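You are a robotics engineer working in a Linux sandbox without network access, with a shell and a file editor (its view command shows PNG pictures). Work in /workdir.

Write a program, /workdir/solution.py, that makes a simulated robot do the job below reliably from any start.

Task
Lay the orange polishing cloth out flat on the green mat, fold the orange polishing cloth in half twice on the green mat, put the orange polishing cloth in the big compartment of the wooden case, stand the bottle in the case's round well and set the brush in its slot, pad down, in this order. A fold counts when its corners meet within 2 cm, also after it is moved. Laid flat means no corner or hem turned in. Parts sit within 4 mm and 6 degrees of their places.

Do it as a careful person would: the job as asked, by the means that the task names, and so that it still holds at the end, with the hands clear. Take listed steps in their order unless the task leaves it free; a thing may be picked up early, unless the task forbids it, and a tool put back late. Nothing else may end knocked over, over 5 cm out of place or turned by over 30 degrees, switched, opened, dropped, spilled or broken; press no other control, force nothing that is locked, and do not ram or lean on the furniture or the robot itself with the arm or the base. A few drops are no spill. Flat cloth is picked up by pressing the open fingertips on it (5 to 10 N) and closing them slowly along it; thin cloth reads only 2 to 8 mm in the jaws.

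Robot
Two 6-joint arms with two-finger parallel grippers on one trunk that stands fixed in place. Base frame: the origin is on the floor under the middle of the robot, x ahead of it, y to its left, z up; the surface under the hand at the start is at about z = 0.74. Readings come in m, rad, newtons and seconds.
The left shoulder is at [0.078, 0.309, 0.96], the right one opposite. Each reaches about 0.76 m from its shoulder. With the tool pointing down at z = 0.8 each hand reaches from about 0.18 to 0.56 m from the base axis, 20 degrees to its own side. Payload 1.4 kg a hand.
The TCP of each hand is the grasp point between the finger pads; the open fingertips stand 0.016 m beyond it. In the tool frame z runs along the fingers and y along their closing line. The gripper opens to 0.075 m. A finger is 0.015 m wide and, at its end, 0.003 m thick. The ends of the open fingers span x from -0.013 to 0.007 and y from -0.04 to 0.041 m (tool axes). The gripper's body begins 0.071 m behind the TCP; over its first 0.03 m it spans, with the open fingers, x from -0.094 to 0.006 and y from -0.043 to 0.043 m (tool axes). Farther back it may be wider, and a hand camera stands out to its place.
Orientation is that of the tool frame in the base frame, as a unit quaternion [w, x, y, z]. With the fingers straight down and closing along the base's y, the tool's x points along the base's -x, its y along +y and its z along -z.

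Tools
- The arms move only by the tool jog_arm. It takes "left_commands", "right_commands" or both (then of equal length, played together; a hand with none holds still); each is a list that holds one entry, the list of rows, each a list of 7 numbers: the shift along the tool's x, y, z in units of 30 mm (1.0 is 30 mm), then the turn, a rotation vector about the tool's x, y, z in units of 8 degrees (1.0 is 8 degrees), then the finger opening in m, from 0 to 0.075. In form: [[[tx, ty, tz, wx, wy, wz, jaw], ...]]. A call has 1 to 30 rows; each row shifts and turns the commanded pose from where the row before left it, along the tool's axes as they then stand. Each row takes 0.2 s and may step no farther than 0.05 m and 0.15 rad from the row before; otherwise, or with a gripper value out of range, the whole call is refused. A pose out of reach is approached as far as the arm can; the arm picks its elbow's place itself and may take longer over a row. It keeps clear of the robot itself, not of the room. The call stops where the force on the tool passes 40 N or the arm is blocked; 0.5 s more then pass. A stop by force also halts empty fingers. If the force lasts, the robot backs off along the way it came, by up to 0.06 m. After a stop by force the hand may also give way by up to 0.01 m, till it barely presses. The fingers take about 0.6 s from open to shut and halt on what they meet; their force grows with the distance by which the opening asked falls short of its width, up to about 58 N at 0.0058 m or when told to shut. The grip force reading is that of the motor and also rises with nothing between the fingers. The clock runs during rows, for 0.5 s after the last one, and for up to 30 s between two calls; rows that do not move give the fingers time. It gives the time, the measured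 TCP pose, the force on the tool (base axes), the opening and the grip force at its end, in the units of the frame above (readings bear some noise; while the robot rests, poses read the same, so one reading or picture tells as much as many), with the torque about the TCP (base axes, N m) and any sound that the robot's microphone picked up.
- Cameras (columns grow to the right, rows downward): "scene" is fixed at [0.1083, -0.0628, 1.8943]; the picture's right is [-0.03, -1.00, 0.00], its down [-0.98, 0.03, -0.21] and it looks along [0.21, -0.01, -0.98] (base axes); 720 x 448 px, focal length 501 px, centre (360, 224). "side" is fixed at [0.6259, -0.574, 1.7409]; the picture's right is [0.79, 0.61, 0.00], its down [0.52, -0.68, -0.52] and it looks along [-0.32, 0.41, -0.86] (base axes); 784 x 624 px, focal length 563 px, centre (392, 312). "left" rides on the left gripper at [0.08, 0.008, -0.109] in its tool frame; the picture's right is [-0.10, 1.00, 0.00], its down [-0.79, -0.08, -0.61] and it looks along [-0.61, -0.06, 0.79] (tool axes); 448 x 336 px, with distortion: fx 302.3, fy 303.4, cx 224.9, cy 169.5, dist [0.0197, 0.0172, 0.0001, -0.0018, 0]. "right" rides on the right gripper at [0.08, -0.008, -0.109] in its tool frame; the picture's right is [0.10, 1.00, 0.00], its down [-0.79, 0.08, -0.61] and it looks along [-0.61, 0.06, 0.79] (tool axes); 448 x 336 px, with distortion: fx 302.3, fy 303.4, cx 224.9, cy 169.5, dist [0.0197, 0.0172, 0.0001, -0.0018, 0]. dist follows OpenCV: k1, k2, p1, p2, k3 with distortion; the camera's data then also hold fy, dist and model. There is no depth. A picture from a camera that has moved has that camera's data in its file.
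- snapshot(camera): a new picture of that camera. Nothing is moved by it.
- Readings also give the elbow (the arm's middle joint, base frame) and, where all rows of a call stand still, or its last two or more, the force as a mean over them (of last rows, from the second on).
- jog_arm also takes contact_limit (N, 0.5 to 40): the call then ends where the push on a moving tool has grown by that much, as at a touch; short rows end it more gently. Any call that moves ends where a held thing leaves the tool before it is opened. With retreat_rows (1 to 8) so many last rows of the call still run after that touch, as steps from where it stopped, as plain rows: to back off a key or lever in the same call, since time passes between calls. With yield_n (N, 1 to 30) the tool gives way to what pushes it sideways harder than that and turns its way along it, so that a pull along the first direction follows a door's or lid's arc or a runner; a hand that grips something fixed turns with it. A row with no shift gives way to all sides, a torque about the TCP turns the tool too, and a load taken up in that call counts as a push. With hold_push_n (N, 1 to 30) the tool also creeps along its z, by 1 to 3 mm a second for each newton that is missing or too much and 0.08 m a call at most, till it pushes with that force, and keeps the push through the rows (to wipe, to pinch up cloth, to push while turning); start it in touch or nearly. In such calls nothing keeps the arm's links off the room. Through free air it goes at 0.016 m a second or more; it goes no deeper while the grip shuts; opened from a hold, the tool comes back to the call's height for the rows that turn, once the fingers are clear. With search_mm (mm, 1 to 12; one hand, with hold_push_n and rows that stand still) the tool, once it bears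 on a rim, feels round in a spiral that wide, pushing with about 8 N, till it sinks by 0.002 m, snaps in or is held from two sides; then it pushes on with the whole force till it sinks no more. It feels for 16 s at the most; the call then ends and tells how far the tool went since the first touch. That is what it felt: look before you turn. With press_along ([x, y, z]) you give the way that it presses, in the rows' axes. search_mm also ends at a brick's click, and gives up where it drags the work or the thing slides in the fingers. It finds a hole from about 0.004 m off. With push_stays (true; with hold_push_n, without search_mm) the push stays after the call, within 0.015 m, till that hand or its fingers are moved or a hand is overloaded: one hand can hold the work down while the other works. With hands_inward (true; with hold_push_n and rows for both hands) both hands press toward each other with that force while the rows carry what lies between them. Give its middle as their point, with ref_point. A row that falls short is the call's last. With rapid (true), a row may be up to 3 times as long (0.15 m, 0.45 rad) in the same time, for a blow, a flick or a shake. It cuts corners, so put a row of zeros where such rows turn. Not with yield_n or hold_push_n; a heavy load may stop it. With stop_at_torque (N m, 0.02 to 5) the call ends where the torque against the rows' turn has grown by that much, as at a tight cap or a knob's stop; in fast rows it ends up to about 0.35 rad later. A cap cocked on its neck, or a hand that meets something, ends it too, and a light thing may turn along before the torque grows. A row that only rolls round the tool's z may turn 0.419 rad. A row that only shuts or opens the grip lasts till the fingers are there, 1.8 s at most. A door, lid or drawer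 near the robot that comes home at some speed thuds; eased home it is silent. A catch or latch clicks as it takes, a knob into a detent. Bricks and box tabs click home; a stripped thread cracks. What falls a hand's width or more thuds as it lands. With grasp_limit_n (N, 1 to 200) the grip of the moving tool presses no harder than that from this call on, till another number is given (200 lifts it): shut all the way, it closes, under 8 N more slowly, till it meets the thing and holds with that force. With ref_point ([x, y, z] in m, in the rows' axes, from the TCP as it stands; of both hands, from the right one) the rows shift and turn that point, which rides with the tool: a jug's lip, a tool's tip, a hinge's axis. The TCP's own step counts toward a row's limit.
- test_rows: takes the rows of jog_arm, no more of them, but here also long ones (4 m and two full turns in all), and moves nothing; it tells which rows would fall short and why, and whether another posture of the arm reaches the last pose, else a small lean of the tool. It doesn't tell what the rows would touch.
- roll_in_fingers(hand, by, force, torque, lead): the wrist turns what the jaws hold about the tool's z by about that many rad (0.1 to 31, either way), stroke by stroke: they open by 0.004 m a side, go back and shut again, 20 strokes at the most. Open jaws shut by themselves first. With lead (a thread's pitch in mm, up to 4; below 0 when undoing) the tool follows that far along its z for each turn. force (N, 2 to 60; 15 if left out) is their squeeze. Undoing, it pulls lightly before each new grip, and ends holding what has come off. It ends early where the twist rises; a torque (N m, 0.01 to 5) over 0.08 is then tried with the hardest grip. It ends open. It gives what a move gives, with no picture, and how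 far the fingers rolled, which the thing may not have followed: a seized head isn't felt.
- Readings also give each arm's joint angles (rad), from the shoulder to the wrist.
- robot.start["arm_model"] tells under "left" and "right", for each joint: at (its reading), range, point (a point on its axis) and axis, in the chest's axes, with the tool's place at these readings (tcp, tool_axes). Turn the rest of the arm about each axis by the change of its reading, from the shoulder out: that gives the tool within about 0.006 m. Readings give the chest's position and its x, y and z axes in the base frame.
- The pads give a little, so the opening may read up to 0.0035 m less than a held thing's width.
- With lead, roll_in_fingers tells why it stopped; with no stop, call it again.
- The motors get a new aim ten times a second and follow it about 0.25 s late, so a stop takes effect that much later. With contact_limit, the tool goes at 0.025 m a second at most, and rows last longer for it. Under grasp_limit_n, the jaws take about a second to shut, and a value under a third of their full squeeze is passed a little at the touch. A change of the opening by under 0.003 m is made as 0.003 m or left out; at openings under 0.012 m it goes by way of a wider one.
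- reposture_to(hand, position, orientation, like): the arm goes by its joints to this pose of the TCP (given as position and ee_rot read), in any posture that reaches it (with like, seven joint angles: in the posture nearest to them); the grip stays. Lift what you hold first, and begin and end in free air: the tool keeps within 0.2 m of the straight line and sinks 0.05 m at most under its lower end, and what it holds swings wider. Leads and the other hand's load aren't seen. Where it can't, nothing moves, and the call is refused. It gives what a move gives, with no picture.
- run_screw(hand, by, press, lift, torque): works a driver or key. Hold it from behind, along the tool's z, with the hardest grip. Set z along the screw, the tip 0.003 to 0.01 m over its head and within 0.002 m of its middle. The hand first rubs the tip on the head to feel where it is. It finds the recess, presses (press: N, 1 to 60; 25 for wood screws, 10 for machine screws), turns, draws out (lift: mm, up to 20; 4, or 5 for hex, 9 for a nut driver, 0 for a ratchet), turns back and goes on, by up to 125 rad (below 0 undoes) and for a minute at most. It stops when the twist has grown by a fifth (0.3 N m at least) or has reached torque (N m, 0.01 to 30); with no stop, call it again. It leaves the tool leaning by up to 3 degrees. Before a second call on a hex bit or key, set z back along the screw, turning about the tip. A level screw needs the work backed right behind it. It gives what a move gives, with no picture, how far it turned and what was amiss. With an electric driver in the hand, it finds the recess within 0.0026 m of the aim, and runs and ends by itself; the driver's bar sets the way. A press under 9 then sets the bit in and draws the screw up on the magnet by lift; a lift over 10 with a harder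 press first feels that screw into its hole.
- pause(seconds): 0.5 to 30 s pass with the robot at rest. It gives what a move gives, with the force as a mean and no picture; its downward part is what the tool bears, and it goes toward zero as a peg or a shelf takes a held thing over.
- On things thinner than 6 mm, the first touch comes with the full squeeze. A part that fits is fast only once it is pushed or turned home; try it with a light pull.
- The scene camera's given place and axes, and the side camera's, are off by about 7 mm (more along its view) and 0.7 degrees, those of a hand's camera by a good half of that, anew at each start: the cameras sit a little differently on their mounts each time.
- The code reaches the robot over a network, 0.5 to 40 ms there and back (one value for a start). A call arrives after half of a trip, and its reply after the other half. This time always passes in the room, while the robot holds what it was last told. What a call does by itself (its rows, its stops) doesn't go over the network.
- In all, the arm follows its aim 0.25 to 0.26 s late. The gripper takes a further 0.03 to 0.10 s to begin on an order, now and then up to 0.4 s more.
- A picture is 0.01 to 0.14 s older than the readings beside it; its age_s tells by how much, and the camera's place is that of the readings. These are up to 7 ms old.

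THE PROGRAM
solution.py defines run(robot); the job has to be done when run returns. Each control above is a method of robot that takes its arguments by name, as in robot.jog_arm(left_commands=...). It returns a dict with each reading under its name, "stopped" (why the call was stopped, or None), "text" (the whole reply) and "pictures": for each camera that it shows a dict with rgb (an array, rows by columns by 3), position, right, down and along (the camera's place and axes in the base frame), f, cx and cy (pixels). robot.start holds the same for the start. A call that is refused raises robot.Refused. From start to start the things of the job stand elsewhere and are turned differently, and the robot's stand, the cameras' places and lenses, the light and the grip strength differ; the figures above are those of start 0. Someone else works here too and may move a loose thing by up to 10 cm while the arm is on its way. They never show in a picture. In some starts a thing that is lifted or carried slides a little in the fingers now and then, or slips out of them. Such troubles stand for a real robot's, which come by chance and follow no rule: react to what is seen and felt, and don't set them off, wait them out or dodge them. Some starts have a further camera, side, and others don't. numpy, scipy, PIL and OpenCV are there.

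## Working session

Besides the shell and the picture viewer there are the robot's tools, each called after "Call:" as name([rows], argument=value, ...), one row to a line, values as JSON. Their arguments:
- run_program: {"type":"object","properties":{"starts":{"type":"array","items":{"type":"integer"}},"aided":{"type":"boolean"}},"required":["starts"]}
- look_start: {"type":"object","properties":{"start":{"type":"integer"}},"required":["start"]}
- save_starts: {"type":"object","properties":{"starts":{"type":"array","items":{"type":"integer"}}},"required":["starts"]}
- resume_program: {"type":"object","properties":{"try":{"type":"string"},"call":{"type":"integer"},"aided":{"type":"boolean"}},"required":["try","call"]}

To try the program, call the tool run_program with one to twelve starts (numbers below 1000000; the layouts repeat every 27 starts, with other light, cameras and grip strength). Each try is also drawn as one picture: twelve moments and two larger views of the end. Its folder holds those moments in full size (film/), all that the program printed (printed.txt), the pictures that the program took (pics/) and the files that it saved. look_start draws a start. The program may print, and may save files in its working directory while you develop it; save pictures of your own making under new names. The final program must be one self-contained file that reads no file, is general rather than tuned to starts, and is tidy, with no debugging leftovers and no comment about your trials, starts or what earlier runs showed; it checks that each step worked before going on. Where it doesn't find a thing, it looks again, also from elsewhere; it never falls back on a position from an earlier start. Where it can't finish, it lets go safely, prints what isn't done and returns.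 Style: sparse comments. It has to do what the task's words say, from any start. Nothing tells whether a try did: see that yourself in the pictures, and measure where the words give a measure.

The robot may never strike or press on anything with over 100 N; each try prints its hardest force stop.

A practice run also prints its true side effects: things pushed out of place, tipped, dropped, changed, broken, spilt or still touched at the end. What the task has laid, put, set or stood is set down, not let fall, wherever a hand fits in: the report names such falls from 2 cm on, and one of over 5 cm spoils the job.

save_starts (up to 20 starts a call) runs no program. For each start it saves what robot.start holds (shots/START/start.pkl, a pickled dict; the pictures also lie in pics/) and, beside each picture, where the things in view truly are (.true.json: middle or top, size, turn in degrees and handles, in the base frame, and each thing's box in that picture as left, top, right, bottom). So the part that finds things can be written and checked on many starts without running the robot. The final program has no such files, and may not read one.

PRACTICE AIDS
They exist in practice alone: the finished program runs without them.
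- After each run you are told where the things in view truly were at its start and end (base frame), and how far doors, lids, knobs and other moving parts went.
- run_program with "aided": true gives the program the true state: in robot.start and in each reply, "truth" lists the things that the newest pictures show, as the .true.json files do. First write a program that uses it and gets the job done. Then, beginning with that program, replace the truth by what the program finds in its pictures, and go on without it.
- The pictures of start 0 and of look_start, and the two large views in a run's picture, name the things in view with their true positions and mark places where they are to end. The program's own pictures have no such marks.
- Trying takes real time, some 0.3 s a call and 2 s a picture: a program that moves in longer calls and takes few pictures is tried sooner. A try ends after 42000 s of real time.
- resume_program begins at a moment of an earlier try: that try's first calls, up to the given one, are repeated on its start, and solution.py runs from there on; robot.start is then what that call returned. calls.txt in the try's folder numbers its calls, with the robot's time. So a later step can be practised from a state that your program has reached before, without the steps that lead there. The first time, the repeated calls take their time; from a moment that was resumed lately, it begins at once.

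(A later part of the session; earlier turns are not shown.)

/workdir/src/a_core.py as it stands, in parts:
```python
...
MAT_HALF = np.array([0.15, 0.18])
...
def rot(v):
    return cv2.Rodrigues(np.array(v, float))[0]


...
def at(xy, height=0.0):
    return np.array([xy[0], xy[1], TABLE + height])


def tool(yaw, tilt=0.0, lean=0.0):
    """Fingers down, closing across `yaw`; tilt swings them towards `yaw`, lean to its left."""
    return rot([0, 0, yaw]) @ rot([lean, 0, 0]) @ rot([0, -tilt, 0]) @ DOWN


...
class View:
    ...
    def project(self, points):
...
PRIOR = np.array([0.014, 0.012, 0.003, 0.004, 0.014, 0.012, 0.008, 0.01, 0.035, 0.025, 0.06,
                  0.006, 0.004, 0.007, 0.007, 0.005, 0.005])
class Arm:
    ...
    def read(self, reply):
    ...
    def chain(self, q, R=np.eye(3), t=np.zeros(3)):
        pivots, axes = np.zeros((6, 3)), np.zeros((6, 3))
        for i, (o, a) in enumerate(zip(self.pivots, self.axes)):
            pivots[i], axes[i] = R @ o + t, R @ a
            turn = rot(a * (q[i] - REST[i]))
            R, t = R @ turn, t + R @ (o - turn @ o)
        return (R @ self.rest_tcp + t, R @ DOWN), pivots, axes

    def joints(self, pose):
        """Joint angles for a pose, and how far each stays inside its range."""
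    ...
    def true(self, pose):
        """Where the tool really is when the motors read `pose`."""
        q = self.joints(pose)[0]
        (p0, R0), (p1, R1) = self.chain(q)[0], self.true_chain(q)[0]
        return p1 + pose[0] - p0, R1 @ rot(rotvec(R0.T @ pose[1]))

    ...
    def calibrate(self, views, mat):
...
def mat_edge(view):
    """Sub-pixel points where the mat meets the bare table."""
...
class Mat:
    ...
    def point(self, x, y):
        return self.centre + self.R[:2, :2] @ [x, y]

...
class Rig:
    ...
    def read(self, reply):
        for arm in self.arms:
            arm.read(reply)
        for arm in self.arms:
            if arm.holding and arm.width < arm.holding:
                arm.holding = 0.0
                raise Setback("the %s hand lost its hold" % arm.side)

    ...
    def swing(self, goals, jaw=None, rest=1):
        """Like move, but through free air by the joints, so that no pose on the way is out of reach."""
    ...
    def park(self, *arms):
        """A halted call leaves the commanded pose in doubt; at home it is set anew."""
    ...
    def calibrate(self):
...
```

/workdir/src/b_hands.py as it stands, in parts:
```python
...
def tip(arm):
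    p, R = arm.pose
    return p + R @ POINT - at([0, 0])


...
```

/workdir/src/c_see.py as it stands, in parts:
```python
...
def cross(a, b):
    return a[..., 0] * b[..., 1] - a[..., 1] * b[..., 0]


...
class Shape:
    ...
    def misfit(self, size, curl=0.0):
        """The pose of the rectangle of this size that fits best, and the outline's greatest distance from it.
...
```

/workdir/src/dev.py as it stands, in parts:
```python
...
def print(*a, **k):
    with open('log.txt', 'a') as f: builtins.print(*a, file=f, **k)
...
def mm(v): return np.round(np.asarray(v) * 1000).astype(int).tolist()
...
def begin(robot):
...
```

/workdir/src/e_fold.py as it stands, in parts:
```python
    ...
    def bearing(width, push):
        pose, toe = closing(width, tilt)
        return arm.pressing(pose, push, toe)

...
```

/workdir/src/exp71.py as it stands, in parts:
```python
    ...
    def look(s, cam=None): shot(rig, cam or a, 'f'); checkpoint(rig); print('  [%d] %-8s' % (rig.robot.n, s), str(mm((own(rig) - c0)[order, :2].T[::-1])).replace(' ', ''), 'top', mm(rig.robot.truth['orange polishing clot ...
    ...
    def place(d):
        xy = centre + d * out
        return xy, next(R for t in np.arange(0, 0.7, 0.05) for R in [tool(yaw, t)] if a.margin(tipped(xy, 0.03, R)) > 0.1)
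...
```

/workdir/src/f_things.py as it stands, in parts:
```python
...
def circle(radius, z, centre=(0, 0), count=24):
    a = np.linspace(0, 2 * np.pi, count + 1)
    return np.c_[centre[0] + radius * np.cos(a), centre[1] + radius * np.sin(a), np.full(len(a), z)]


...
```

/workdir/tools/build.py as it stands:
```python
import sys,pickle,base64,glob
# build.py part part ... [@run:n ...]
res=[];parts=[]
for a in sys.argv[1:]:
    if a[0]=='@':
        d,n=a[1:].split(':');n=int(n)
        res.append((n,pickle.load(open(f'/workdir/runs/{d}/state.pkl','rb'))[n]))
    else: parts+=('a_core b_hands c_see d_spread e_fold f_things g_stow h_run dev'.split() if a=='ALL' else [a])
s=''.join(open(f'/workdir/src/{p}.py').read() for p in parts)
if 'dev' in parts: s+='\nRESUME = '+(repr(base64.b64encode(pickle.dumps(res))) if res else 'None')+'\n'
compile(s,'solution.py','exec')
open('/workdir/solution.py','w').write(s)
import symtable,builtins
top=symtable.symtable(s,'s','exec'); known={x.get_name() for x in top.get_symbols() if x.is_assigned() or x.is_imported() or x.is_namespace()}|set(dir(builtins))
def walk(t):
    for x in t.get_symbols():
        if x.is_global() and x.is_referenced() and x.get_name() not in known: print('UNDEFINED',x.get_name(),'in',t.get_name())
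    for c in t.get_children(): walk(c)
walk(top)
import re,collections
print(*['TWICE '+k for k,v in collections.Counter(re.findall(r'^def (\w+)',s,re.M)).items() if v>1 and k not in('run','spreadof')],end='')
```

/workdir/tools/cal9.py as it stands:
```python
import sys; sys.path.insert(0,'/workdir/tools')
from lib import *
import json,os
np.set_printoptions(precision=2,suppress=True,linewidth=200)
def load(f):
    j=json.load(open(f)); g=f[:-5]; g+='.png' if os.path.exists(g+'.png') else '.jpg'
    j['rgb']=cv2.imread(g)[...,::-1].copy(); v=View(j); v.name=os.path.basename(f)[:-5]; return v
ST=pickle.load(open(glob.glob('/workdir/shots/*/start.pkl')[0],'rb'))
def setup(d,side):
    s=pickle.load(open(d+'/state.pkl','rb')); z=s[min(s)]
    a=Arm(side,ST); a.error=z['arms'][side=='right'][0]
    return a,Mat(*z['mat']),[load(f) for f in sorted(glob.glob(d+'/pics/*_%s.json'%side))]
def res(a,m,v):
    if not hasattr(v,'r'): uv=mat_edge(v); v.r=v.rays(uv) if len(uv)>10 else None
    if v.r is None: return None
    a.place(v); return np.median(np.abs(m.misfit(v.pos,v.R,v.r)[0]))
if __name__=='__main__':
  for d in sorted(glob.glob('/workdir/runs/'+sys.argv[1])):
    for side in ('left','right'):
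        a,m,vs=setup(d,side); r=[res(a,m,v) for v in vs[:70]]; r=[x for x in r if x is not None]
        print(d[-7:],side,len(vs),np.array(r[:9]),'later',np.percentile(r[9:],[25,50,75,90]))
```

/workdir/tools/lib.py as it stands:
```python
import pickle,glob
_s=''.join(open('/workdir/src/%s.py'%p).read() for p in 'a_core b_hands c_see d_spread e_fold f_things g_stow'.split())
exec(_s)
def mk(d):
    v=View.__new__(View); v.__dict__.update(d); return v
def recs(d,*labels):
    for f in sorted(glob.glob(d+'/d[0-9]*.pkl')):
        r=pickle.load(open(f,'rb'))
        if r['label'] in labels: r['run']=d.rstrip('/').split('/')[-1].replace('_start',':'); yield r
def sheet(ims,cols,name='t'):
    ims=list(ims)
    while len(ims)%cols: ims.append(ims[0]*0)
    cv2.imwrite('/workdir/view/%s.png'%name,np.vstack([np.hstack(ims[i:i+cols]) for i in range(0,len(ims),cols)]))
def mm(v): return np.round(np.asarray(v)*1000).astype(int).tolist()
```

```bash
cd /workdir && cat > tools/cal10.py <<'E'
exec(open('/workdir/tools/cal9.py').read().split("if __name__")[0])
ims=[]
for d in sys.argv[1:]:
    a,m,vs=setup('/workdir/runs/'+d,'left'); vs=vs[1:]
    e0=a.error.copy(); r0=[res(a,m,v) for v in vs]; t0=[a.place(v).tool for v in vs]
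    for v in vs[:8]:
        im=v.rgb[...,::-1].copy()
        for s in np.linspace(-1,1,41):
            for q in ((s,1),(s,-1),(1,s),(-1,s)):
                cv2.circle(im,tuple(int(x) for x in np.clip(v.project(at(m.point(*(MAT_HALF*q)))[None])[0],-999,2000)),1,(0,0,255),-1)
        for p in mat_edge(v): im[int(round(p[1]))%336,int(round(p[0]))%448]=255
        ims.append(im)
    a.calibrate(vs,m)
    print(np.round(e0*1000).astype(int)); print(np.round(a.error*1000).astype(int))
    for v,r,t in zip(vs,r0,t0):
        if r is not None: print(v.name,len(v.r),'%.1f -> %.1f'%(r,res(a,m,v)),a.joints(v.reading)[0],mm(v.reading[0]),mm(v.tool[0]-t[0]))
sheet(ims,4)
E
python3 tools/cal10.py 149_start9
```

```text
[ -41    5    3   10   -1   -6    0   -8 -115   -7   10   -1   -3    0    1   -3    1]
[ -39    2    0   13    1  -11   -6   -7 -113  -11    5   -1   -3   -5    2   -4   -2]
005_left 135 0.4 -> 0.4 [ 0.36  0.41  1.31  1.05  1.25 -1.56] [490, 125, 996] [2, 0, -3]
008_left 131 3.5 -> 2.5 [ 0.35  0.86  0.81  1.3   1.1  -1.25] [514, 93, 930] [2, 0, -3]
010_left 140 0.6 -> 0.8 [ 0.84  0.8   0.99  1.04  1.77 -1.12] [458, -35, 925] [3, 0, -3]
012_left 143 0.8 -> 0.7 [0.75 0.37 1.26 1.18 1.58 0.01] [353, 28, 1010] [2, 0, -3]
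015_left 138 0.4 -> 0.4 [0.75 0.02 1.88 0.72 1.58 0.01] [322, 57, 970] [2, 0, -3]
017_left 149 0.2 -> 0.6 [1.04 0.68 1.08 1.15 1.99 0.21] [340, -58, 946] [3, 0, -3]
019_left 126 1.2 -> 0.7 [0.61 0.85 0.89 1.09 1.34 0.53] [441, -37, 921] [3, 0, -3]
022_left 173 0.2 -> 0.3 [1.09 0.48 1.2  1.1  1.89 1.56] [289, -121, 997] [3, 0, -3]
074_left 176 1.7 -> 1.5 [ 0.6   0.82  1.32  0.56  1.44 -0.23] [478, -1, 822] [3, 0, -3]
105_left 146 1.5 -> 0.4 [0.66 0.54 2.04 0.27 1.52 0.33] [337, 57, 770] [2, 0, -3]
137_left 207 0.8 -> 1.2 [0.95 0.82 1.36 0.49 1.9  0.46] [394, -101, 818] [3, 0, -3]
166_left 110 2.5 -> 0.5 [ 0.75  0.54  2.04  0.26  1.56 -0.28] [336, 57, 768] [3, 0, -3]
195_left 148 0.4 -> 1.7 [ 0.73  0.74  1.51  0.37  1.34 -0.32] [423, -58, 818] [3, 0, -3]
223_left 154 1.1 -> 0.4 [ 0.73  0.55  2.03  0.25  1.54 -0.07] [335, 50, 769] [3, 0, -3]
240_left 194 0.6 -> 1.6 [ 0.51  0.71  1.47  0.94  1.3  -1.11] [418, 93, 825] [2, 0, -3]
258_left 174 4.7 -> 3.8 [ 0.48  0.93  1.09  1.    1.18 -1.01] [478, 48, 824] [3, 0, -3]
271_left 127 1.6 -> 0.8 [ 0.81  0.51  2.13  0.18  1.57 -0.77] [333, 58, 766] [3, 0, -3]
295_left 289 3.3 -> 2.2 [ 0.4   1.04  0.89  1.12  1.22 -1.03] [512, 86, 822] [2, 0, -2]
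302_left 248 9.1 -> 9.3 [ 0.43  1.23  0.73  1.08  1.22 -1.  ] [524, 61, 768] [3, 0, -2]
328_left 176 8.8 -> 9.0 [ 0.51  1.27  0.69  1.01  1.2  -0.94] [517, 15, 760] [3, 0, -3]
334_left 177 8.3 -> 8.6 [ 0.51  1.28  0.67  1.02  1.2  -0.94] [518, 15, 760] [3, 0, -3]
364_left 104 1.4 -> 0.9 [0.14 0.3  1.41 1.39 1.57 0.  ] [371, 256, 995] [1, -1, -3]
382_left 160 0.9 -> 0.4 [ 0.54  0.9   1.2   0.74  1.12 -0.79] [476, 0, 818] [3, 0, -3]
391_left 169 1.0 -> 2.2 [ 0.56  0.87  1.24  0.69  1.15 -0.72] [472, -4, 818] [3, 0, -3]
426_left 241 0.8 -> 0.4 [ 0.48  0.8   1.2   1.01  1.38 -0.69] [461, 86, 850] [2, 0, -3]
428_left 151 2.1 -> 1.5 [ 0.69  0.64  1.7   0.25  1.54 -0.04] [429, -11, 815] [3, 0, -3]
439_left 128 1.1 -> 0.7 [ 0.8   0.52  2.09  0.21  1.57 -0.67] [337, 52, 771] [3, 0, -3]
470_left 240 0.4 -> 1.0 [ 0.56  0.69  1.5   0.9   1.32 -1.  ] [406, 75, 826] [2, 0, -3]
482_left 155 1.3 -> 0.6 [ 0.8   0.5   2.13  0.19  1.58 -0.79] [337, 64, 768] [3, 0, -3]
506_left 329 2.9 -> 1.9 [ 0.37  1.05  0.82  1.2   1.15 -1.18] [513, 89, 831] [2, 0, -2]
513_left 254 9.1 -> 8.3 [ 0.43  1.24  0.7   1.12  1.16 -1.13] [521, 57, 768] [3, 0, -2]
538_left 328 6.0 -> 3.4 [ 0.5   1.22  0.77  0.98  1.21 -0.95] [513, 24, 761] [3, 0, -3]
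569_left 192 0.9 -> 1.1 [ 0.6   0.83  1.27  0.7   1.53 -0.08] [467, 17, 826] [3, 0, -3]
572_left 257 4.9 -> 0.8 [ 0.36  1.33  0.67  0.89  0.93 -0.09] [525, 21, 762] [3, 1, -2]
585_left 90 0.6 -> 0.8 [0.13 0.3  1.4  1.4  1.57 0.  ] [370, 258, 998] [1, -1, -3]
590_left 92 0.3 -> 0.5 [0.13 0.3  1.39 1.41 1.57 0.  ] [372, 258, 1000] [1, -1, -3]
626_left 257 0.9 -> 1.5 [ 0.49  0.8   1.2   1.01  1.38 -0.69] [459, 84, 851] [2, 0, -3]
628_left 185 1.6 -> 0.7 [ 0.6   0.89  1.16  0.77  1.44 -0.28] [474, 5, 826] [3, 0, -3]
639_left 105 20.8 -> 21.6 [ 0.83  0.53  2.07  0.23  1.58 -0.76] [337, 47, 770] [3, 0, -3]
652_left 43 1.9 -> 2.6 [0.66 1.01 0.94 1.05 2.18 1.15] [499, 36, 830] [2, 1, -3]
```

View /workdir/view/t.png

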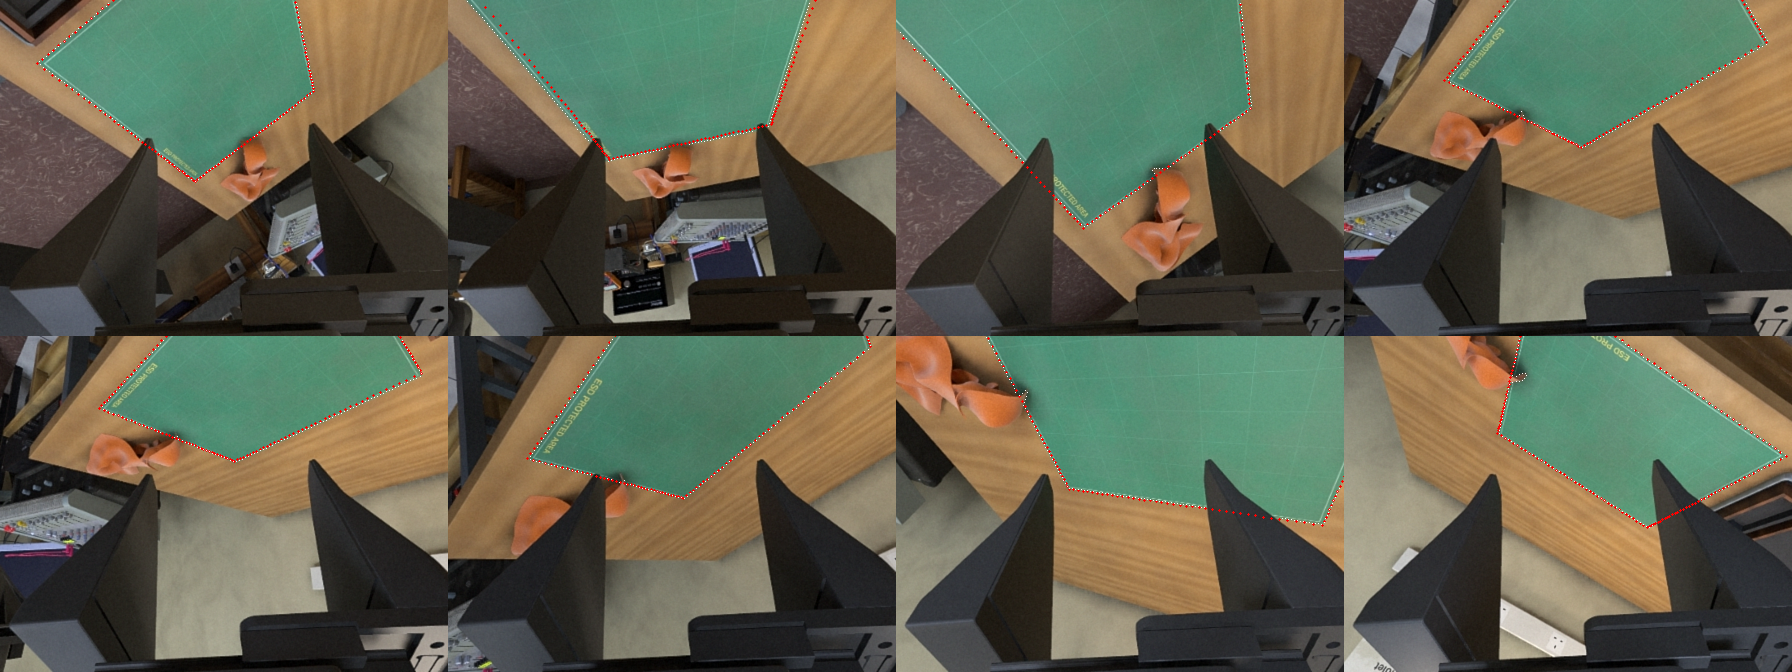

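```bash
cd /workdir && cat > tools/cal11.py <<'E'
exec(open('/workdir/tools/cal9.py').read().split("if __name__")[0])
def free(a,m,v):
    a.place(v); pos,R=v.pos,v.R; x=np.zeros(6); sig=np.repeat([0.02,0.05],3)
    for k in range(14):
        r,J=m.misfit(pos+x[:3],rot(x[3:])@R,v.r)
        Jw=J/(0.3*(1+(r/max(0.4,30*0.5**k))**2))[:,None]; H=J.T@Jw+np.diag(1/sig**2)
        x-=np.linalg.solve(H,Jw.T@r+x/sig**2)
    return x,np.sqrt(np.diag(np.linalg.inv(H))),np.percentile(np.abs(r),70)
if __name__=='__main__':
  for d in sys.argv[2:]:
    a,m,vs=setup('/workdir/runs/'+d,sys.argv[1]); print(d,m.centre,m.yaw); rows=[]
    for v in vs[1:]:
        if res(a,m,v) is None: continue
        x,s,e=free(a,m,v)
        if s[:3].max()>0.003 or e>0.5: continue
        q=a.joints(v.reading)[0]; Q=rot([0,0,a.sign*q[0]])
        dt=x[:3]+np.cross(x[3:],v.tool[0]-v.pos)
        rows.append((q[2],'%s %s tip(r,t,z) %s rot %s +-%.1f'%(v.name[:3],q,mm(Q@dt),mm(Q@x[3:]),1000*s[:3].max())))
    print('\n'.join(r[1] for r in sorted(rows)))
E
python3 tools/cal11.py left 149_start9 149_start21
```

```text
149_start9 [ 0.51 -0.1 ] -0.007575228562676006
008 [ 0.35  0.86  0.81  1.3   1.1  -1.25] tip(r,t,z) [11, 3, -2] rot [-3, 11, -2] +-1.6
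295 [ 0.4   1.04  0.89  1.12  1.22 -1.03] tip(r,t,z) [10, 4, -2] rot [-4, 12, 0] +-1.0
010 [ 0.84  0.8   0.99  1.04  1.77 -1.12] tip(r,t,z) [0, -1, 1] rot [1, 4, -2] +-1.7
017 [1.04 0.68 1.08 1.15 1.99 0.21] tip(r,t,z) [-1, 0, 1] rot [-1, 2, -4] +-2.1
382 [ 0.54  0.9   1.2   0.74  1.12 -0.79] tip(r,t,z) [3, 1, 1] rot [-1, 6, -2] +-1.2
426 [ 0.48  0.8   1.2   1.01  1.38 -0.69] tip(r,t,z) [2, 2, 1] rot [-3, 7, 1] +-0.6
022 [1.09 0.48 1.2  1.1  1.89 1.56] tip(r,t,z) [-1, 0, 0] rot [2, 1, -4] +-1.6
626 [ 0.49  0.8   1.2   1.01  1.38 -0.69] tip(r,t,z) [2, 0, 1] rot [-3, 7, -3] +-0.7
391 [ 0.56  0.87  1.24  0.69  1.15 -0.72] tip(r,t,z) [-9223372036854775808, -9223372036854775808, -9223372036854775808] rot [-9223372036854775808, -9223372036854775808, -9223372036854775808] +-nan
012 [0.75 0.37 1.26 1.18 1.58 0.01] tip(r,t,z) [0, 0, 1] rot [-5, 2, -5] +-1.9
005 [ 0.36  0.41  1.31  1.05  1.25 -1.56] tip(r,t,z) [0, 0, 0] rot [-3, 3, 4] +-1.4
137 [0.95 0.82 1.36 0.49 1.9  0.46] tip(r,t,z) [1, 1, 1] rot [0, 2, -4] +-2.7
240 [ 0.51  0.71  1.47  0.94  1.3  -1.11] tip(r,t,z) [-9223372036854775808, -9223372036854775808, -9223372036854775808] rot [-9223372036854775808, -9223372036854775808, -9223372036854775808] +-nan
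470 [ 0.56  0.69  1.5   0.9   1.32 -1.  ] tip(r,t,z) [-9223372036854775808, -9223372036854775808, -9223372036854775808] rot [-9223372036854775808, -9223372036854775808, -9223372036854775808] +-nan
195 [ 0.73  0.74  1.51  0.37  1.34 -0.32] tip(r,t,z) [-9223372036854775808, -9223372036854775808, -9223372036854775808] rot [-9223372036854775808, -9223372036854775808, -9223372036854775808] +-nan
015 [0.75 0.02 1.88 0.72 1.58 0.01] tip(r,t,z) [0, 2, 0] rot [-8, 2, -1] +-1.8
105 [0.66 0.54 2.04 0.27 1.52 0.33] tip(r,t,z) [1, 3, 0] rot [-5, 2, 1] +-0.8
149_start21 [ 0.58 -0.06] 0.0
316 [ 0.28  1.06  0.84  1.07  1.21 -1.  ] tip(r,t,z) [4, 4, -4] rot [0, 7, 9] +-0.7
250 [ 0.28  1.06  0.84  1.07  1.21 -1.02] tip(r,t,z) [5, 3, -4] rot [0, 7, 8] +-0.7
017 [0.55 0.86 0.87 1.02 1.45 0.89] tip(r,t,z) [3, 5, -2] rot [-1, 2, 5] +-2.4
217 [ 0.27  1.04  0.88  1.05  1.2  -1.02] tip(r,t,z) [4, 2, -3] rot [0, 5, 6] +-0.7
008 [ 0.75  0.74  0.88  1.21  1.82 -0.52] tip(r,t,z) [-1, 1, 0] rot [-2, 0, -1] +-2.1
021 [0.95 0.59 1.02 1.15 1.88 1.54] tip(r,t,z) [-1, 0, 1] rot [1, -1, -1] +-1.7
115 [ 0.38  0.84  1.14  0.99  1.38 -0.71] tip(r,t,z) [0, 1, 0] rot [0, 1, 1] +-0.7
005 [ 0.26  0.5   1.18  1.09  1.26 -1.54] tip(r,t,z) [0, 1, 0] rot [-2, 2, 1] +-1.3
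117 [ 0.51  0.87  1.27  0.47  1.5  -0.16] tip(r,t,z) [-9223372036854775808, -9223372036854775808, -9223372036854775808] rot [-9223372036854775808, -9223372036854775808, -9223372036854775808] +-nan
014 [0.44 0.53 1.31 0.9  1.29 0.25] tip(r,t,z) [0, -1, 0] rot [0, 2, -4] +-1.8
019 [0.73 0.48 1.41 0.78 1.67 1.06] tip(r,t,z) [-1, -1, -1] rot [-2, 0, -7] +-1.6
012 [0.63 0.11 1.78 0.73 1.59 0.02] tip(r,t,z) [0, 0, 0] rot [-1, -1, -3] +-1.5<string>:406: RuntimeWarning: invalid value encountered in divide
/workdir/tools/lib.py:14: RuntimeWarning: invalid value encountered in cast
  def mm(v): return np.round(np.asarray(v)*1000).astype(int).tolist()
```

```bash
cd /workdir && cat > tools/cal12.py <<'E'
exec(open('/workdir/tools/cal11.py').read().split("if __name__=='__main__':\n  for d in sys.argv[2:]")[0])
P0=PRIOR.copy()
for d in sys.argv[1:]:
  for side in ('left','right'):
    a,m,vs=setup('/workdir/runs/'+d,side); vs=[v for v in vs[1:] if res(a,m,v) is not None]
    vs=[v for v in vs if free(a,m,v)[2]<0.6 or np.isnan(free(a,m,v)[2])]
    print(d,side,len(vs),m.centre); print(' old ',np.round(a.error*1000).astype(int),np.percentile([res(a,m,v) for v in vs],[50,75,90,100]))
    PRIOR[:]=P0; PRIOR[5:11]=0.1; PRIOR[:3]=0.03; PRIOR[3:5]=0.03
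    a.calibrate(vs,m)
    print(' wide',np.round(a.error*1000).astype(int),np.percentile([res(a,m,v) for v in vs],[50,75,90,100]))
E
python3 tools/cal12.py 149_start9 149_start21 149_start7 2>&1 | grep -v Warn
```

```text
149_start9 left 20 [ 0.51 -0.1 ]
 old  [ -41    5    3   10   -1   -6    0   -8 -115   -7   10   -1   -3    0    1   -3    1] [0.7  0.97 1.71 3.45]
 wide [ -40    5    6   14    1   -7   -3   -8 -114  -10    3    0   -3    0    1   -1   -6] [0.69 0.94 1.33 3.41]
149_start9 right 27 [ 0.51 -0.1 ]
 old  [ -1   6  -2  -5 -16 -19   8   2  57 -31  34   4   2  -6  -5  -5  -3] [ 0.68  1.69  8.66 22.24]
 wide [  0   4  -2  -7 -16 -15   9  -3  61 -33  39   4   1  -5  -6  -4  -3] [ 0.5   1.88  8.49 22.34]
149_start21 left 13 [ 0.58 -0.06]
 old  [-17   3   0  -2 -14   4   3  -8 -72   9  64   0  -1  -1   4   2   1] [0.69 0.98 4.96 6.01]
 wide [-15  10   9  10 -19  14  22  -7 -90   6  83   0   0  -1   2  -4   0] [0.83 1.69 2.34 2.73]
149_start21 right 19 [ 0.58 -0.06]
 old  [  1  -3  -1  -1 -12  -5   0  -3  -8 -23  -2  -2   0   4   3   0   0] [0.28 0.39 0.73 1.19]
 wide [  0  -3   0  -2 -10  -7  -2  -4  -7 -23  -4  -2   0   5   3   0   0] [0.24 0.4  0.55 0.89]
149_start7 left 16 [ 0.52 -0.16]
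 old  [  8  -5  -2   4 -21   8  13   2  59   6 -12   1   0  -2   1   0  -2] [0.55 0.89 1.16 2.  ]
 wide [ 10  -3  -4   6 -25  12  14  -5  66   4  -8   1   0  -2   1  -1  -4] [0.42 0.66 0.8  0.91]
149_start7 right 31 [ 0.52 -0.16]
 old  [ -6  -6  -1  -1 -13 -10   3  -4  15 -17  18   7  -3  -6  -1   5   1] [ 0.71  1.49  1.99 29.71]
 wide [ -5  -6  -5   2  -7 -13 -18  13  10 -17  16   9  -2  -4  -7   1   1] [ 0.93  1.31  2.75 29.98]
```

```bash
cd /workdir && cat > src/exp72.py <<'E'
def main(robot):
    rig = begin(robot)
    for a in rig.arms:
        s = a.sign; b = -s * a.bearing(rig.mat.centre)
        for q0, roll, z in ((b - 0.38, -1.25, 0.9), (b + 0.3 + 0.1 * (s < 0), 1.3, 0.88)):
            for e in (1.7, 1.35, 1.15, 1.0, 0.9, 0.82, 0.75, 0.68, 0.6):
                best = min((np.array([q0, sh, e, np.pi - 0.1 - sh - e, np.pi / 2 + 0.3 * np.sign(roll), roll]) for sh in np.arange(0, 1.4, 0.01)), key=lambda q: abs(a.chain(q)[0][0][2] - z))
                rig.swing({a: a.true(a.chain(best)[0])}, rest=2); rig.look(a)
                print(rig.robot.n, a.q, a.joints(a.reading)[0] - a.q, mm(a.chain(a.q)[0][0] - a.reading[0]))
        rig.park(a)
E
python3 tools/build.py ALL exp72
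```

```text
(no output)
```

Call:
run_program(starts=[9,7,21], aided=true)

```text
start 9: the program ran to its end; ended at 107 s after 111 calls; force stops 0; side effects: none; picture: runs/164_start9/film.png
truly, at the start (base frame, m): orange polishing cloth middle [0.479, -0.374, 0.756], its own corners [[0.497, -0.263, 0.741], [0.505, -0.345, 0.741], [0.541, -0.465, 0.741], [0.406, -0.353, 0.741]], 30% lying open; green mat top [0.525, -0.105, 0.74], turned -90.0 degrees; big compartment of the wooden case top [0.485, 0.248, 0.75], turned -90.0 degrees; cleaner bottle middle [0.486, 0.496, 0.789], turned -94.0 degrees; record brush middle [0.449, 0.382, 0.76], turned -81.0 degrees; cleaning job tray middle [0.485, 0.26, 0.747], turned -90.0 degrees; wooden case middle [0.485, 0.218, 0.758], turned -90.0 degrees
truly, at the end (base frame, m): orange polishing cloth middle [0.479, -0.374, 0.756], its own corners [[0.497, -0.263, 0.741], [0.505, -0.345, 0.741], [0.541, -0.465, 0.741], [0.406, -0.353, 0.741]], 30% lying open; green mat top [0.525, -0.105, 0.74], turned -90.0 degrees; big compartment of the wooden case top [0.485, 0.248, 0.75], turned -90.0 degrees; cleaner bottle middle [0.486, 0.496, 0.789], turned -94.0 degrees; record brush middle [0.449, 0.382, 0.76], turned -81.0 degrees; cleaning job tray middle [0.485, 0.26, 0.747], turned -90.0 degrees; wooden case middle [0.485, 0.218, 0.758], turned -90.0 degrees; channel one fader middle [0.484, -0.748, 0.789], slid to 0.0 (shut 0.0, open 0.07); channel two fader middle [0.481, -0.778, 0.789], slid to 0.008 (shut 0.0, open 0.07)
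truly, parts that move: channel one fader slides from 0 (shut) to 70 (open) mm: 0 at the start, 0 to 0 on the way, 0 at the end; channel two fader slides from 0 (shut) to 70 (open) mm: 8 at the start, 8 to 8 on the way, 8 at the end

start 7: the program ran to its end; ended at 105 s after 111 calls; force stops 0; side effects: none; picture: runs/164_start7/film.png
truly, at the start (base frame, m): orange polishing cloth middle [0.47, -0.497, 0.753], its own corners [[0.458, -0.385, 0.741], [0.485, -0.473, 0.741], [0.568, -0.554, 0.741], [0.371, -0.53, 0.741]], 36% lying open; green mat top [0.525, -0.155, 0.74], turned -90.0 degrees; big compartment of the wooden case top [0.485, 0.198, 0.75], turned -90.0 degrees; cleaner bottle middle [0.528, 0.438, 0.789], turned 37.0 degrees; record brush middle [0.449, 0.332, 0.76], turned -81.0 degrees; cleaning job tray middle [0.485, 0.21, 0.747], turned -90.0 degrees; wooden case middle [0.485, 0.168, 0.758], turned -90.0 degrees
truly, at the end (base frame, m): orange polishing cloth middle [0.47, -0.497, 0.753], its own corners [[0.458, -0.385, 0.741], [0.485, -0.473, 0.741], [0.568, -0.554, 0.741], [0.371, -0.53, 0.741]], 36% lying open; green mat top [0.525, -0.155, 0.74], turned -90.0 degrees; big compartment of the wooden case top [0.485, 0.198, 0.75], turned -90.0 degrees; cleaner bottle middle [0.528, 0.438, 0.789], turned 37.0 degrees; record brush middle [0.449, 0.332, 0.76], turned -81.0 degrees; cleaning job tray middle [0.485, 0.21, 0.747], turned -90.0 degrees; wooden case middle [0.485, 0.168, 0.758], turned -90.0 degrees

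start 21: the program ran to its end; ended at 104 s after 111 calls; force stops 0; side effects: none; picture: runs/164_start21/film.png
truly, at the start (base frame, m): orange polishing cloth middle [0.498, -0.327, 0.757], its own corners [[0.483, -0.223, 0.741], [0.485, -0.309, 0.741], [0.556, -0.415, 0.741], [0.536, -0.292, 0.741]], 26% lying open; green mat top [0.575, -0.055, 0.74], turned -90.0 degrees; big compartment of the wooden case top [0.535, 0.298, 0.75], turned -90.0 degrees; cleaner bottle middle [0.585, 0.518, 0.789], turned -89.0 degrees; record brush middle [0.499, 0.432, 0.76], turned -81.0 degrees; cleaning job tray middle [0.535, 0.31, 0.747], turned -90.0 degrees; wooden case middle [0.535, 0.268, 0.758], turned -90.0 degrees
truly, at the end (base frame, m): orange polishing cloth middle [0.498, -0.327, 0.757], its own corners [[0.483, -0.223, 0.741], [0.485, -0.309, 0.741], [0.556, -0.415, 0.741], [0.536, -0.292, 0.741]], 26% lying open; green mat top [0.575, -0.055, 0.74], turned -90.0 degrees; big compartment of the wooden case top [0.535, 0.298, 0.75], turned -90.0 degrees; cleaner bottle middle [0.585, 0.518, 0.789], turned -89.0 degrees; record brush middle [0.499, 0.432, 0.76], turned -81.0 degrees; cleaning job tray middle [0.535, 0.31, 0.747], turned -90.0 degrees; wooden case middle [0.535, 0.268, 0.758], turned -90.0 degrees; channel one fader middle [0.534, -0.698, 0.789], slid to 0.0 (shut 0.0, open 0.07); channel two fader middle [0.531, -0.728, 0.789], slid to 0.008 (shut 0.0, open 0.07)
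truly, parts that move: channel one fader slides from 0 (shut) to 70 (open) mm: 0 at the start, 0 to 0 on the way, 0 at the end; channel two fader slides from 0 (shut) to 70 (open) mm: 8 at the start, 8 to 8 on the way, 8 at the end
```

```bash
cd /workdir; sed -n 2,11p runs/164_start9/log.txt | cut -c1-150; sed -i 's/rows.append((q\[2\],/rows.append((v.name,/; s/>0.003 or e>0.5/>0.004 or not e<0.5/' tools/cal11.py; (python3 tools/cal11.py left 164_start9 164_start7;  python3 tools/cal11.py right 164_start9) 2>/dev/null
```

```text
39 [ 0.347  0.361  1.703  0.979  1.269 -1.248] [ 0.001 -0.001  0.001 -0.001  0.002  0.001] [0, 0, 0]
41 [ 0.349  0.588  1.353  1.105  1.271 -1.244] [ 0.    -0.001  0.002 -0.002 -0.001 -0.   ] [0, 0, 0]
43 [ 0.351  0.719  1.148  1.176  1.272 -1.244] [-0.     0.    -0.001  0.002  0.    -0.002] [0, 0, 0]
45 [ 0.349  0.798  1.002  1.243  1.274 -1.244] [ 0.001 -0.002  0.    -0.    -0.001 -0.002] [0, 0, -1]
47 [ 0.351  0.859  0.897  1.286  1.274 -1.244] [ 0.     0.002 -0.005  0.003 -0.    -0.001] [0, 0, 0]
49 [ 0.351  0.899  0.817  1.325  1.276 -1.244] [-0.    -0.001  0.001 -0.002 -0.001 -0.001] [0, 0, 0]
51 [ 0.351  0.937  0.747  1.354  1.276 -1.244] [-0.    -0.     0.003 -0.001 -0.001 -0.001] [0, 0, 1]
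53 [ 0.351  0.972  0.689  1.379  1.276 -1.246] [-0.     0.002 -0.004  0.003  0.002  0.002] [0, 0, 0]
55 [ 0.351  1.007  0.618  1.414  1.278 -1.244] [ 0.     0.     0.    -0.001 -0.001  0.001] [0, 0, 0]
57 [1.028 0.422 1.7   0.922 1.868 1.295] [ 0.001 -0.001  0.001 -0.001 -0.     0.001] [0, 0, 0]
164_start9 [ 0.51 -0.1 ] -0.007575228562676006
005 [ 0.36  0.4   1.32  1.05  1.25 -1.57] tip(r,t,z) [-1, 0, 1] rot [-1, 2, 3] +-1.4
008 [ 0.35  0.85  0.81  1.3   1.1  -1.24] tip(r,t,z) [10, 3, -3] rot [-2, 11, -3] +-1.7
010 [ 0.84  0.8   1.    1.03  1.77 -1.12] tip(r,t,z) [0, -1, 1] rot [2, 4, -2] +-1.7
012 [0.75 0.36 1.27 1.17 1.58 0.02] tip(r,t,z) [0, 1, 1] rot [-5, 2, -5] +-1.9
015 [0.75 0.02 1.88 0.72 1.58 0.02] tip(r,t,z) [0, 2, 1] rot [-8, 2, -2] +-1.8
017 [1.04 0.68 1.08 1.14 1.99 0.2 ] tip(r,t,z) [-1, 1, 1] rot [-1, 2, -3] +-2.1
022 [1.1  0.48 1.2  1.1  1.89 1.56] tip(r,t,z) [-1, 0, -1] rot [3, 1, -4] +-1.6
046 [ 0.35  0.36  1.71  0.98  1.27 -1.25] tip(r,t,z) [0, 0, 0] rot [-2, 4, 1] +-1.2
048 [ 0.35  0.59  1.35  1.1   1.27 -1.25] tip(r,t,z) [-1, -1, 1] rot [-1, 3, -2] +-0.8
050 [ 0.35  0.72  1.15  1.17  1.27 -1.25] tip(r,t,z) [3, 0, 0] rot [-1, 5, -3] +-0.8
052 [ 0.35  0.79  1.01  1.24  1.27 -1.25] tip(r,t,z) [6, 2, -1] rot [-1, 7, -2] +-0.9
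054 [ 0.35  0.86  0.9   1.28  1.28 -1.24] tip(r,t,z) [8, 2, -2] rot [-2, 9, -3] +-0.9
057 [ 0.35  0.9   0.82  1.32  1.28 -1.24] tip(r,t,z) [10, 4, -3] rot [-2, 11, -3] +-0.9
059 [ 0.35  0.94  0.75  1.35  1.28 -1.25] tip(r,t,z) [12, 5, -4] rot [-3, 12, -3] +-0.9
061 [ 0.35  0.97  0.7   1.38  1.28 -1.25] tip(r,t,z) [13, 5, -4] rot [-3, 13, -2] +-0.9
063 [ 0.35  1.    0.63  1.41  1.28 -1.24] tip(r,t,z) [14, 6, -5] rot [-3, 14, -3] +-0.9
066 [1.03 0.42 1.7  0.92 1.87 1.29] tip(r,t,z) [-1, 1, 1] rot [0, -3, -1] +-1.5
068 [1.03 0.63 1.35 1.05 1.87 1.3 ] tip(r,t,z) [-2, 0, 0] rot [1, -4, -5] +-0.9
070 [1.03 0.75 1.15 1.13 1.87 1.3 ] tip(r,t,z) [-2, 0, 1] rot [0, -4, -6] +-0.9
072 [1.03 0.84 1.01 1.19 1.87 1.3 ] tip(r,t,z) [-1, 0, 1] rot [1, -4, -5] +-0.9
074 [1.03 0.9  0.89 1.25 1.87 1.3 ] tip(r,t,z) [-1, 0, 1] rot [1, -3, -5] +-0.9
077 [1.03 0.95 0.82 1.27 1.87 1.3 ] tip(r,t,z) [-1, 0, 1] rot [1, -3, -5] +-0.9
079 [1.03 0.98 0.74 1.32 1.87 1.3 ] tip(r,t,z) [-2, 0, 1] rot [1, -4, -5] +-0.9
081 [1.03 1.02 0.67 1.35 1.87 1.3 ] tip(r,t,z) [-2, -1, 1] rot [1, -3, -5] +-0.9
083 [1.03 1.05 0.61 1.38 1.87 1.3 ] tip(r,t,z) [-1, 0, 1] rot [1, -3, -5] +-0.9
164_start7 [ 0.52 -0.16] -0.006756306527476497
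005 [ 0.46  0.62  0.99  1.15  1.26 -1.53] tip(r,t,z) [-1, 0, 0] rot [0, -2, 4] +-1.3
008 [ 0.78  0.92  0.81  1.02  1.56 -1.24] tip(r,t,z) [-1, 0, -1] rot [-2, -1, 0] +-0.8
010 [ 0.48  0.74  0.76  1.41  1.15 -0.22] tip(r,t,z) [-1, -1, 0] rot [0, -1, -1] +-1.0
012 [ 1.02  0.42  1.31  1.05  1.88 -0.19] tip(r,t,z) [-1, 1, -1] rot [-1, -2, 0] +-1.4
015 [0.81 0.79 0.8  1.22 1.58 0.01] tip(r,t,z) [0, 1, 0] rot [1, -1, 0] +-0.7
017 [0.82 0.2  1.68 0.75 1.58 0.02] tip(r,t,z) [0, 1, 0] rot [-1, 0, 0] +-1.1
019 [0.61 0.41 1.3  1.04 1.28 0.22] tip(r,t,z) [0, 0, 0] rot [0, -1, -1] +-1.1
021 [1.19 0.64 1.02 1.18 1.99 0.93] tip(r,t,z) [0, -1, 0] rot [1, -1, -2] +-1.2
048 [ 0.42  0.58  1.36  1.1   1.27 -1.25] tip(r,t,z) [0, 1, 0] rot [-1, -6, 7] +-1.6
050 [ 0.41  0.71  1.15  1.17  1.27 -1.25] tip(r,t,z) [0, 1, 0] rot [-1, -3, 5] +-1.4
052 [ 0.41  0.79  1.    1.25  1.27 -1.25] tip(r,t,z) [-1, 0, 0] rot [0, -4, 4] +-1.1
054 [ 0.41  0.85  0.9   1.28  1.27 -1.25] tip(r,t,z) [-1, 0, 0] rot [0, -4, 4] +-1.0
057 [ 0.41  0.88  0.84  1.32  1.27 -1.25] tip(r,t,z) [-2, 0, 0] rot [0, -3, 5] +-0.9
059 [ 0.41  0.92  0.77  1.34  1.28 -1.25] tip(r,t,z) [-4, 0, -1] rot [-2, 0, 6] +-0.9
061 [ 0.41  0.96  0.7   1.37  1.28 -1.25] tip(r,t,z) [-5, 0, -2] rot [-3, 3, 7] +-0.9
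063 [ 0.41  1.    0.62  1.41  1.28 -1.25] tip(r,t,z) [-7, 0, -3] rot [-5, 6, 8] +-0.9
070 [1.09 0.75 1.15 1.13 1.87 1.3 ] tip(r,t,z) [0, 2, 0] rot [1, -1, 4] +-2.0
072 [1.09 0.86 0.98 1.2  1.87 1.29] tip(r,t,z) [0, 2, 0] rot [1, -1, 3] +-1.8
074 [1.09 0.9  0.88 1.25 1.87 1.3 ] tip(r,t,z) [0, 2, 0] rot [2, 0, 5] +-1.7
077 [1.09 0.94 0.82 1.27 1.87 1.3 ] tip(r,t,z) [0, 2, 0] rot [2, 0, 4] +-1.6
079 [1.09 0.97 0.75 1.31 1.87 1.3 ] tip(r,t,z) [0, 2, -1] rot [2, -1, 4] +-1.6
081 [1.09 1.02 0.68 1.34 1.87 1.3 ] tip(r,t,z) [0, 2, 0] rot [2, 0, 5] +-1.5
083 [1.09 1.05 0.61 1.37 1.87 1.3 ] tip(r,t,z) [-1, 2, -1] rot [1, -2, 3] +-1.4
164_start9 [ 0.51 -0.1 ] -0.007575228562676006
026 [-0.08  0.03  1.77  1.02  1.21 -1.69] tip(r,t,z) [1, -1, 1] rot [1, 4, -3] +-2.2
028 [ 0.17  0.75  1.05  1.29  1.25 -1.44] tip(r,t,z) [0, 0, 0] rot [1, -1, -2] +-1.3
030 [ 0.69  0.53  1.45  1.    1.96 -0.92] tip(r,t,z) [0, 0, 0] rot [0, -1, 1] +-1.7
033 [ 0.43 -0.28  2.05  0.9   1.49  0.69] tip(r,t,z) [0, 0, 0] rot [2, -1, 3] +-1.3
035 [0.06 0.84 0.99 1.33 1.04 0.77] tip(r,t,z) [0, 0, -1] rot [0, -2, 0] +-1.6
037 [0.53 0.78 0.96 1.32 1.69 1.01] tip(r,t,z) [0, 0, 0] rot [0, 0, 0] +-0.9
040 [1.05 0.46 1.28 1.37 2.07 1.53] tip(r,t,z) [-1, 0, 0] rot [-2, 1, 3] +-0.9
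042 [0.76 0.14 1.84 0.79 1.89 1.54] tip(r,t,z) [0, 0, 0] rot [-1, -1, 1] +-1.1
089 [ 0.04  0.58  1.35  1.1   1.27 -1.25] tip(r,t,z) [1, 0, 1] rot [0, 3, -2] +-0.9
092 [ 0.03  0.71  1.16  1.17  1.27 -1.25] tip(r,t,z) [1, 0, 0] rot [1, 3, -2] +-1.0
094 [ 0.04  0.79  1.01  1.24  1.27 -1.25] tip(r,t,z) [0, -1, 0] rot [0, 1, -3] +-0.8
096 [ 0.03  0.86  0.89  1.28  1.27 -1.25] tip(r,t,z) [-2, 0, 0] rot [1, 3, -3] +-0.8
098 [ 0.03  0.89  0.82  1.32  1.27 -1.25] tip(r,t,z) [-3, 1, -1] rot [1, 4, -1] +-0.8
100 [ 0.03  0.94  0.75  1.35  1.27 -1.25] tip(r,t,z) [-5, 1, -1] rot [1, 7, -1] +-0.8
103 [ 0.03  0.97  0.68  1.38  1.27 -1.25] tip(r,t,z) [-7, 1, -2] rot [2, 8, -1] +-0.8
105 [ 0.03  1.02  0.6   1.42  1.27 -1.25] tip(r,t,z) [-9, 2, -3] rot [2, 11, 0] +-0.8
107 [0.81 0.43 1.7  0.92 1.86 1.29] tip(r,t,z) [0, -1, 0] rot [0, -1, 1] +-0.6
110 [0.81 0.63 1.36 1.04 1.86 1.29] tip(r,t,z) [0, -1, 0] rot [-1, -2, -1] +-0.6
112 [0.81 0.75 1.17 1.12 1.86 1.29] tip(r,t,z) [0, -2, 0] rot [-1, -2, -1] +-0.8
114 [0.81 0.84 1.01 1.19 1.86 1.29] tip(r,t,z) [0, -2, 0] rot [-1, -2, -1] +-1.0
116 [0.81 0.89 0.9  1.24 1.86 1.29] tip(r,t,z) [0, -2, 1] rot [-1, -1, -1] +-1.1
118 [0.81 0.94 0.83 1.26 1.86 1.29] tip(r,t,z) [0, -2, 1] rot [0, -1, -2] +-1.2
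121 [0.81 0.97 0.76 1.3  1.86 1.29] tip(r,t,z) [0, -2, 0] rot [-1, -1, -2] +-1.2
123 [0.81 1.01 0.69 1.33 1.86 1.29] tip(r,t,z) [-1, -2, 0] rot [-1, -1, -3] +-1.3
125 [0.81 1.05 0.61 1.37 1.86 1.29] tip(r,t,z) [-1, -2, 1] rot [-1, -1, -3] +-1.3
```

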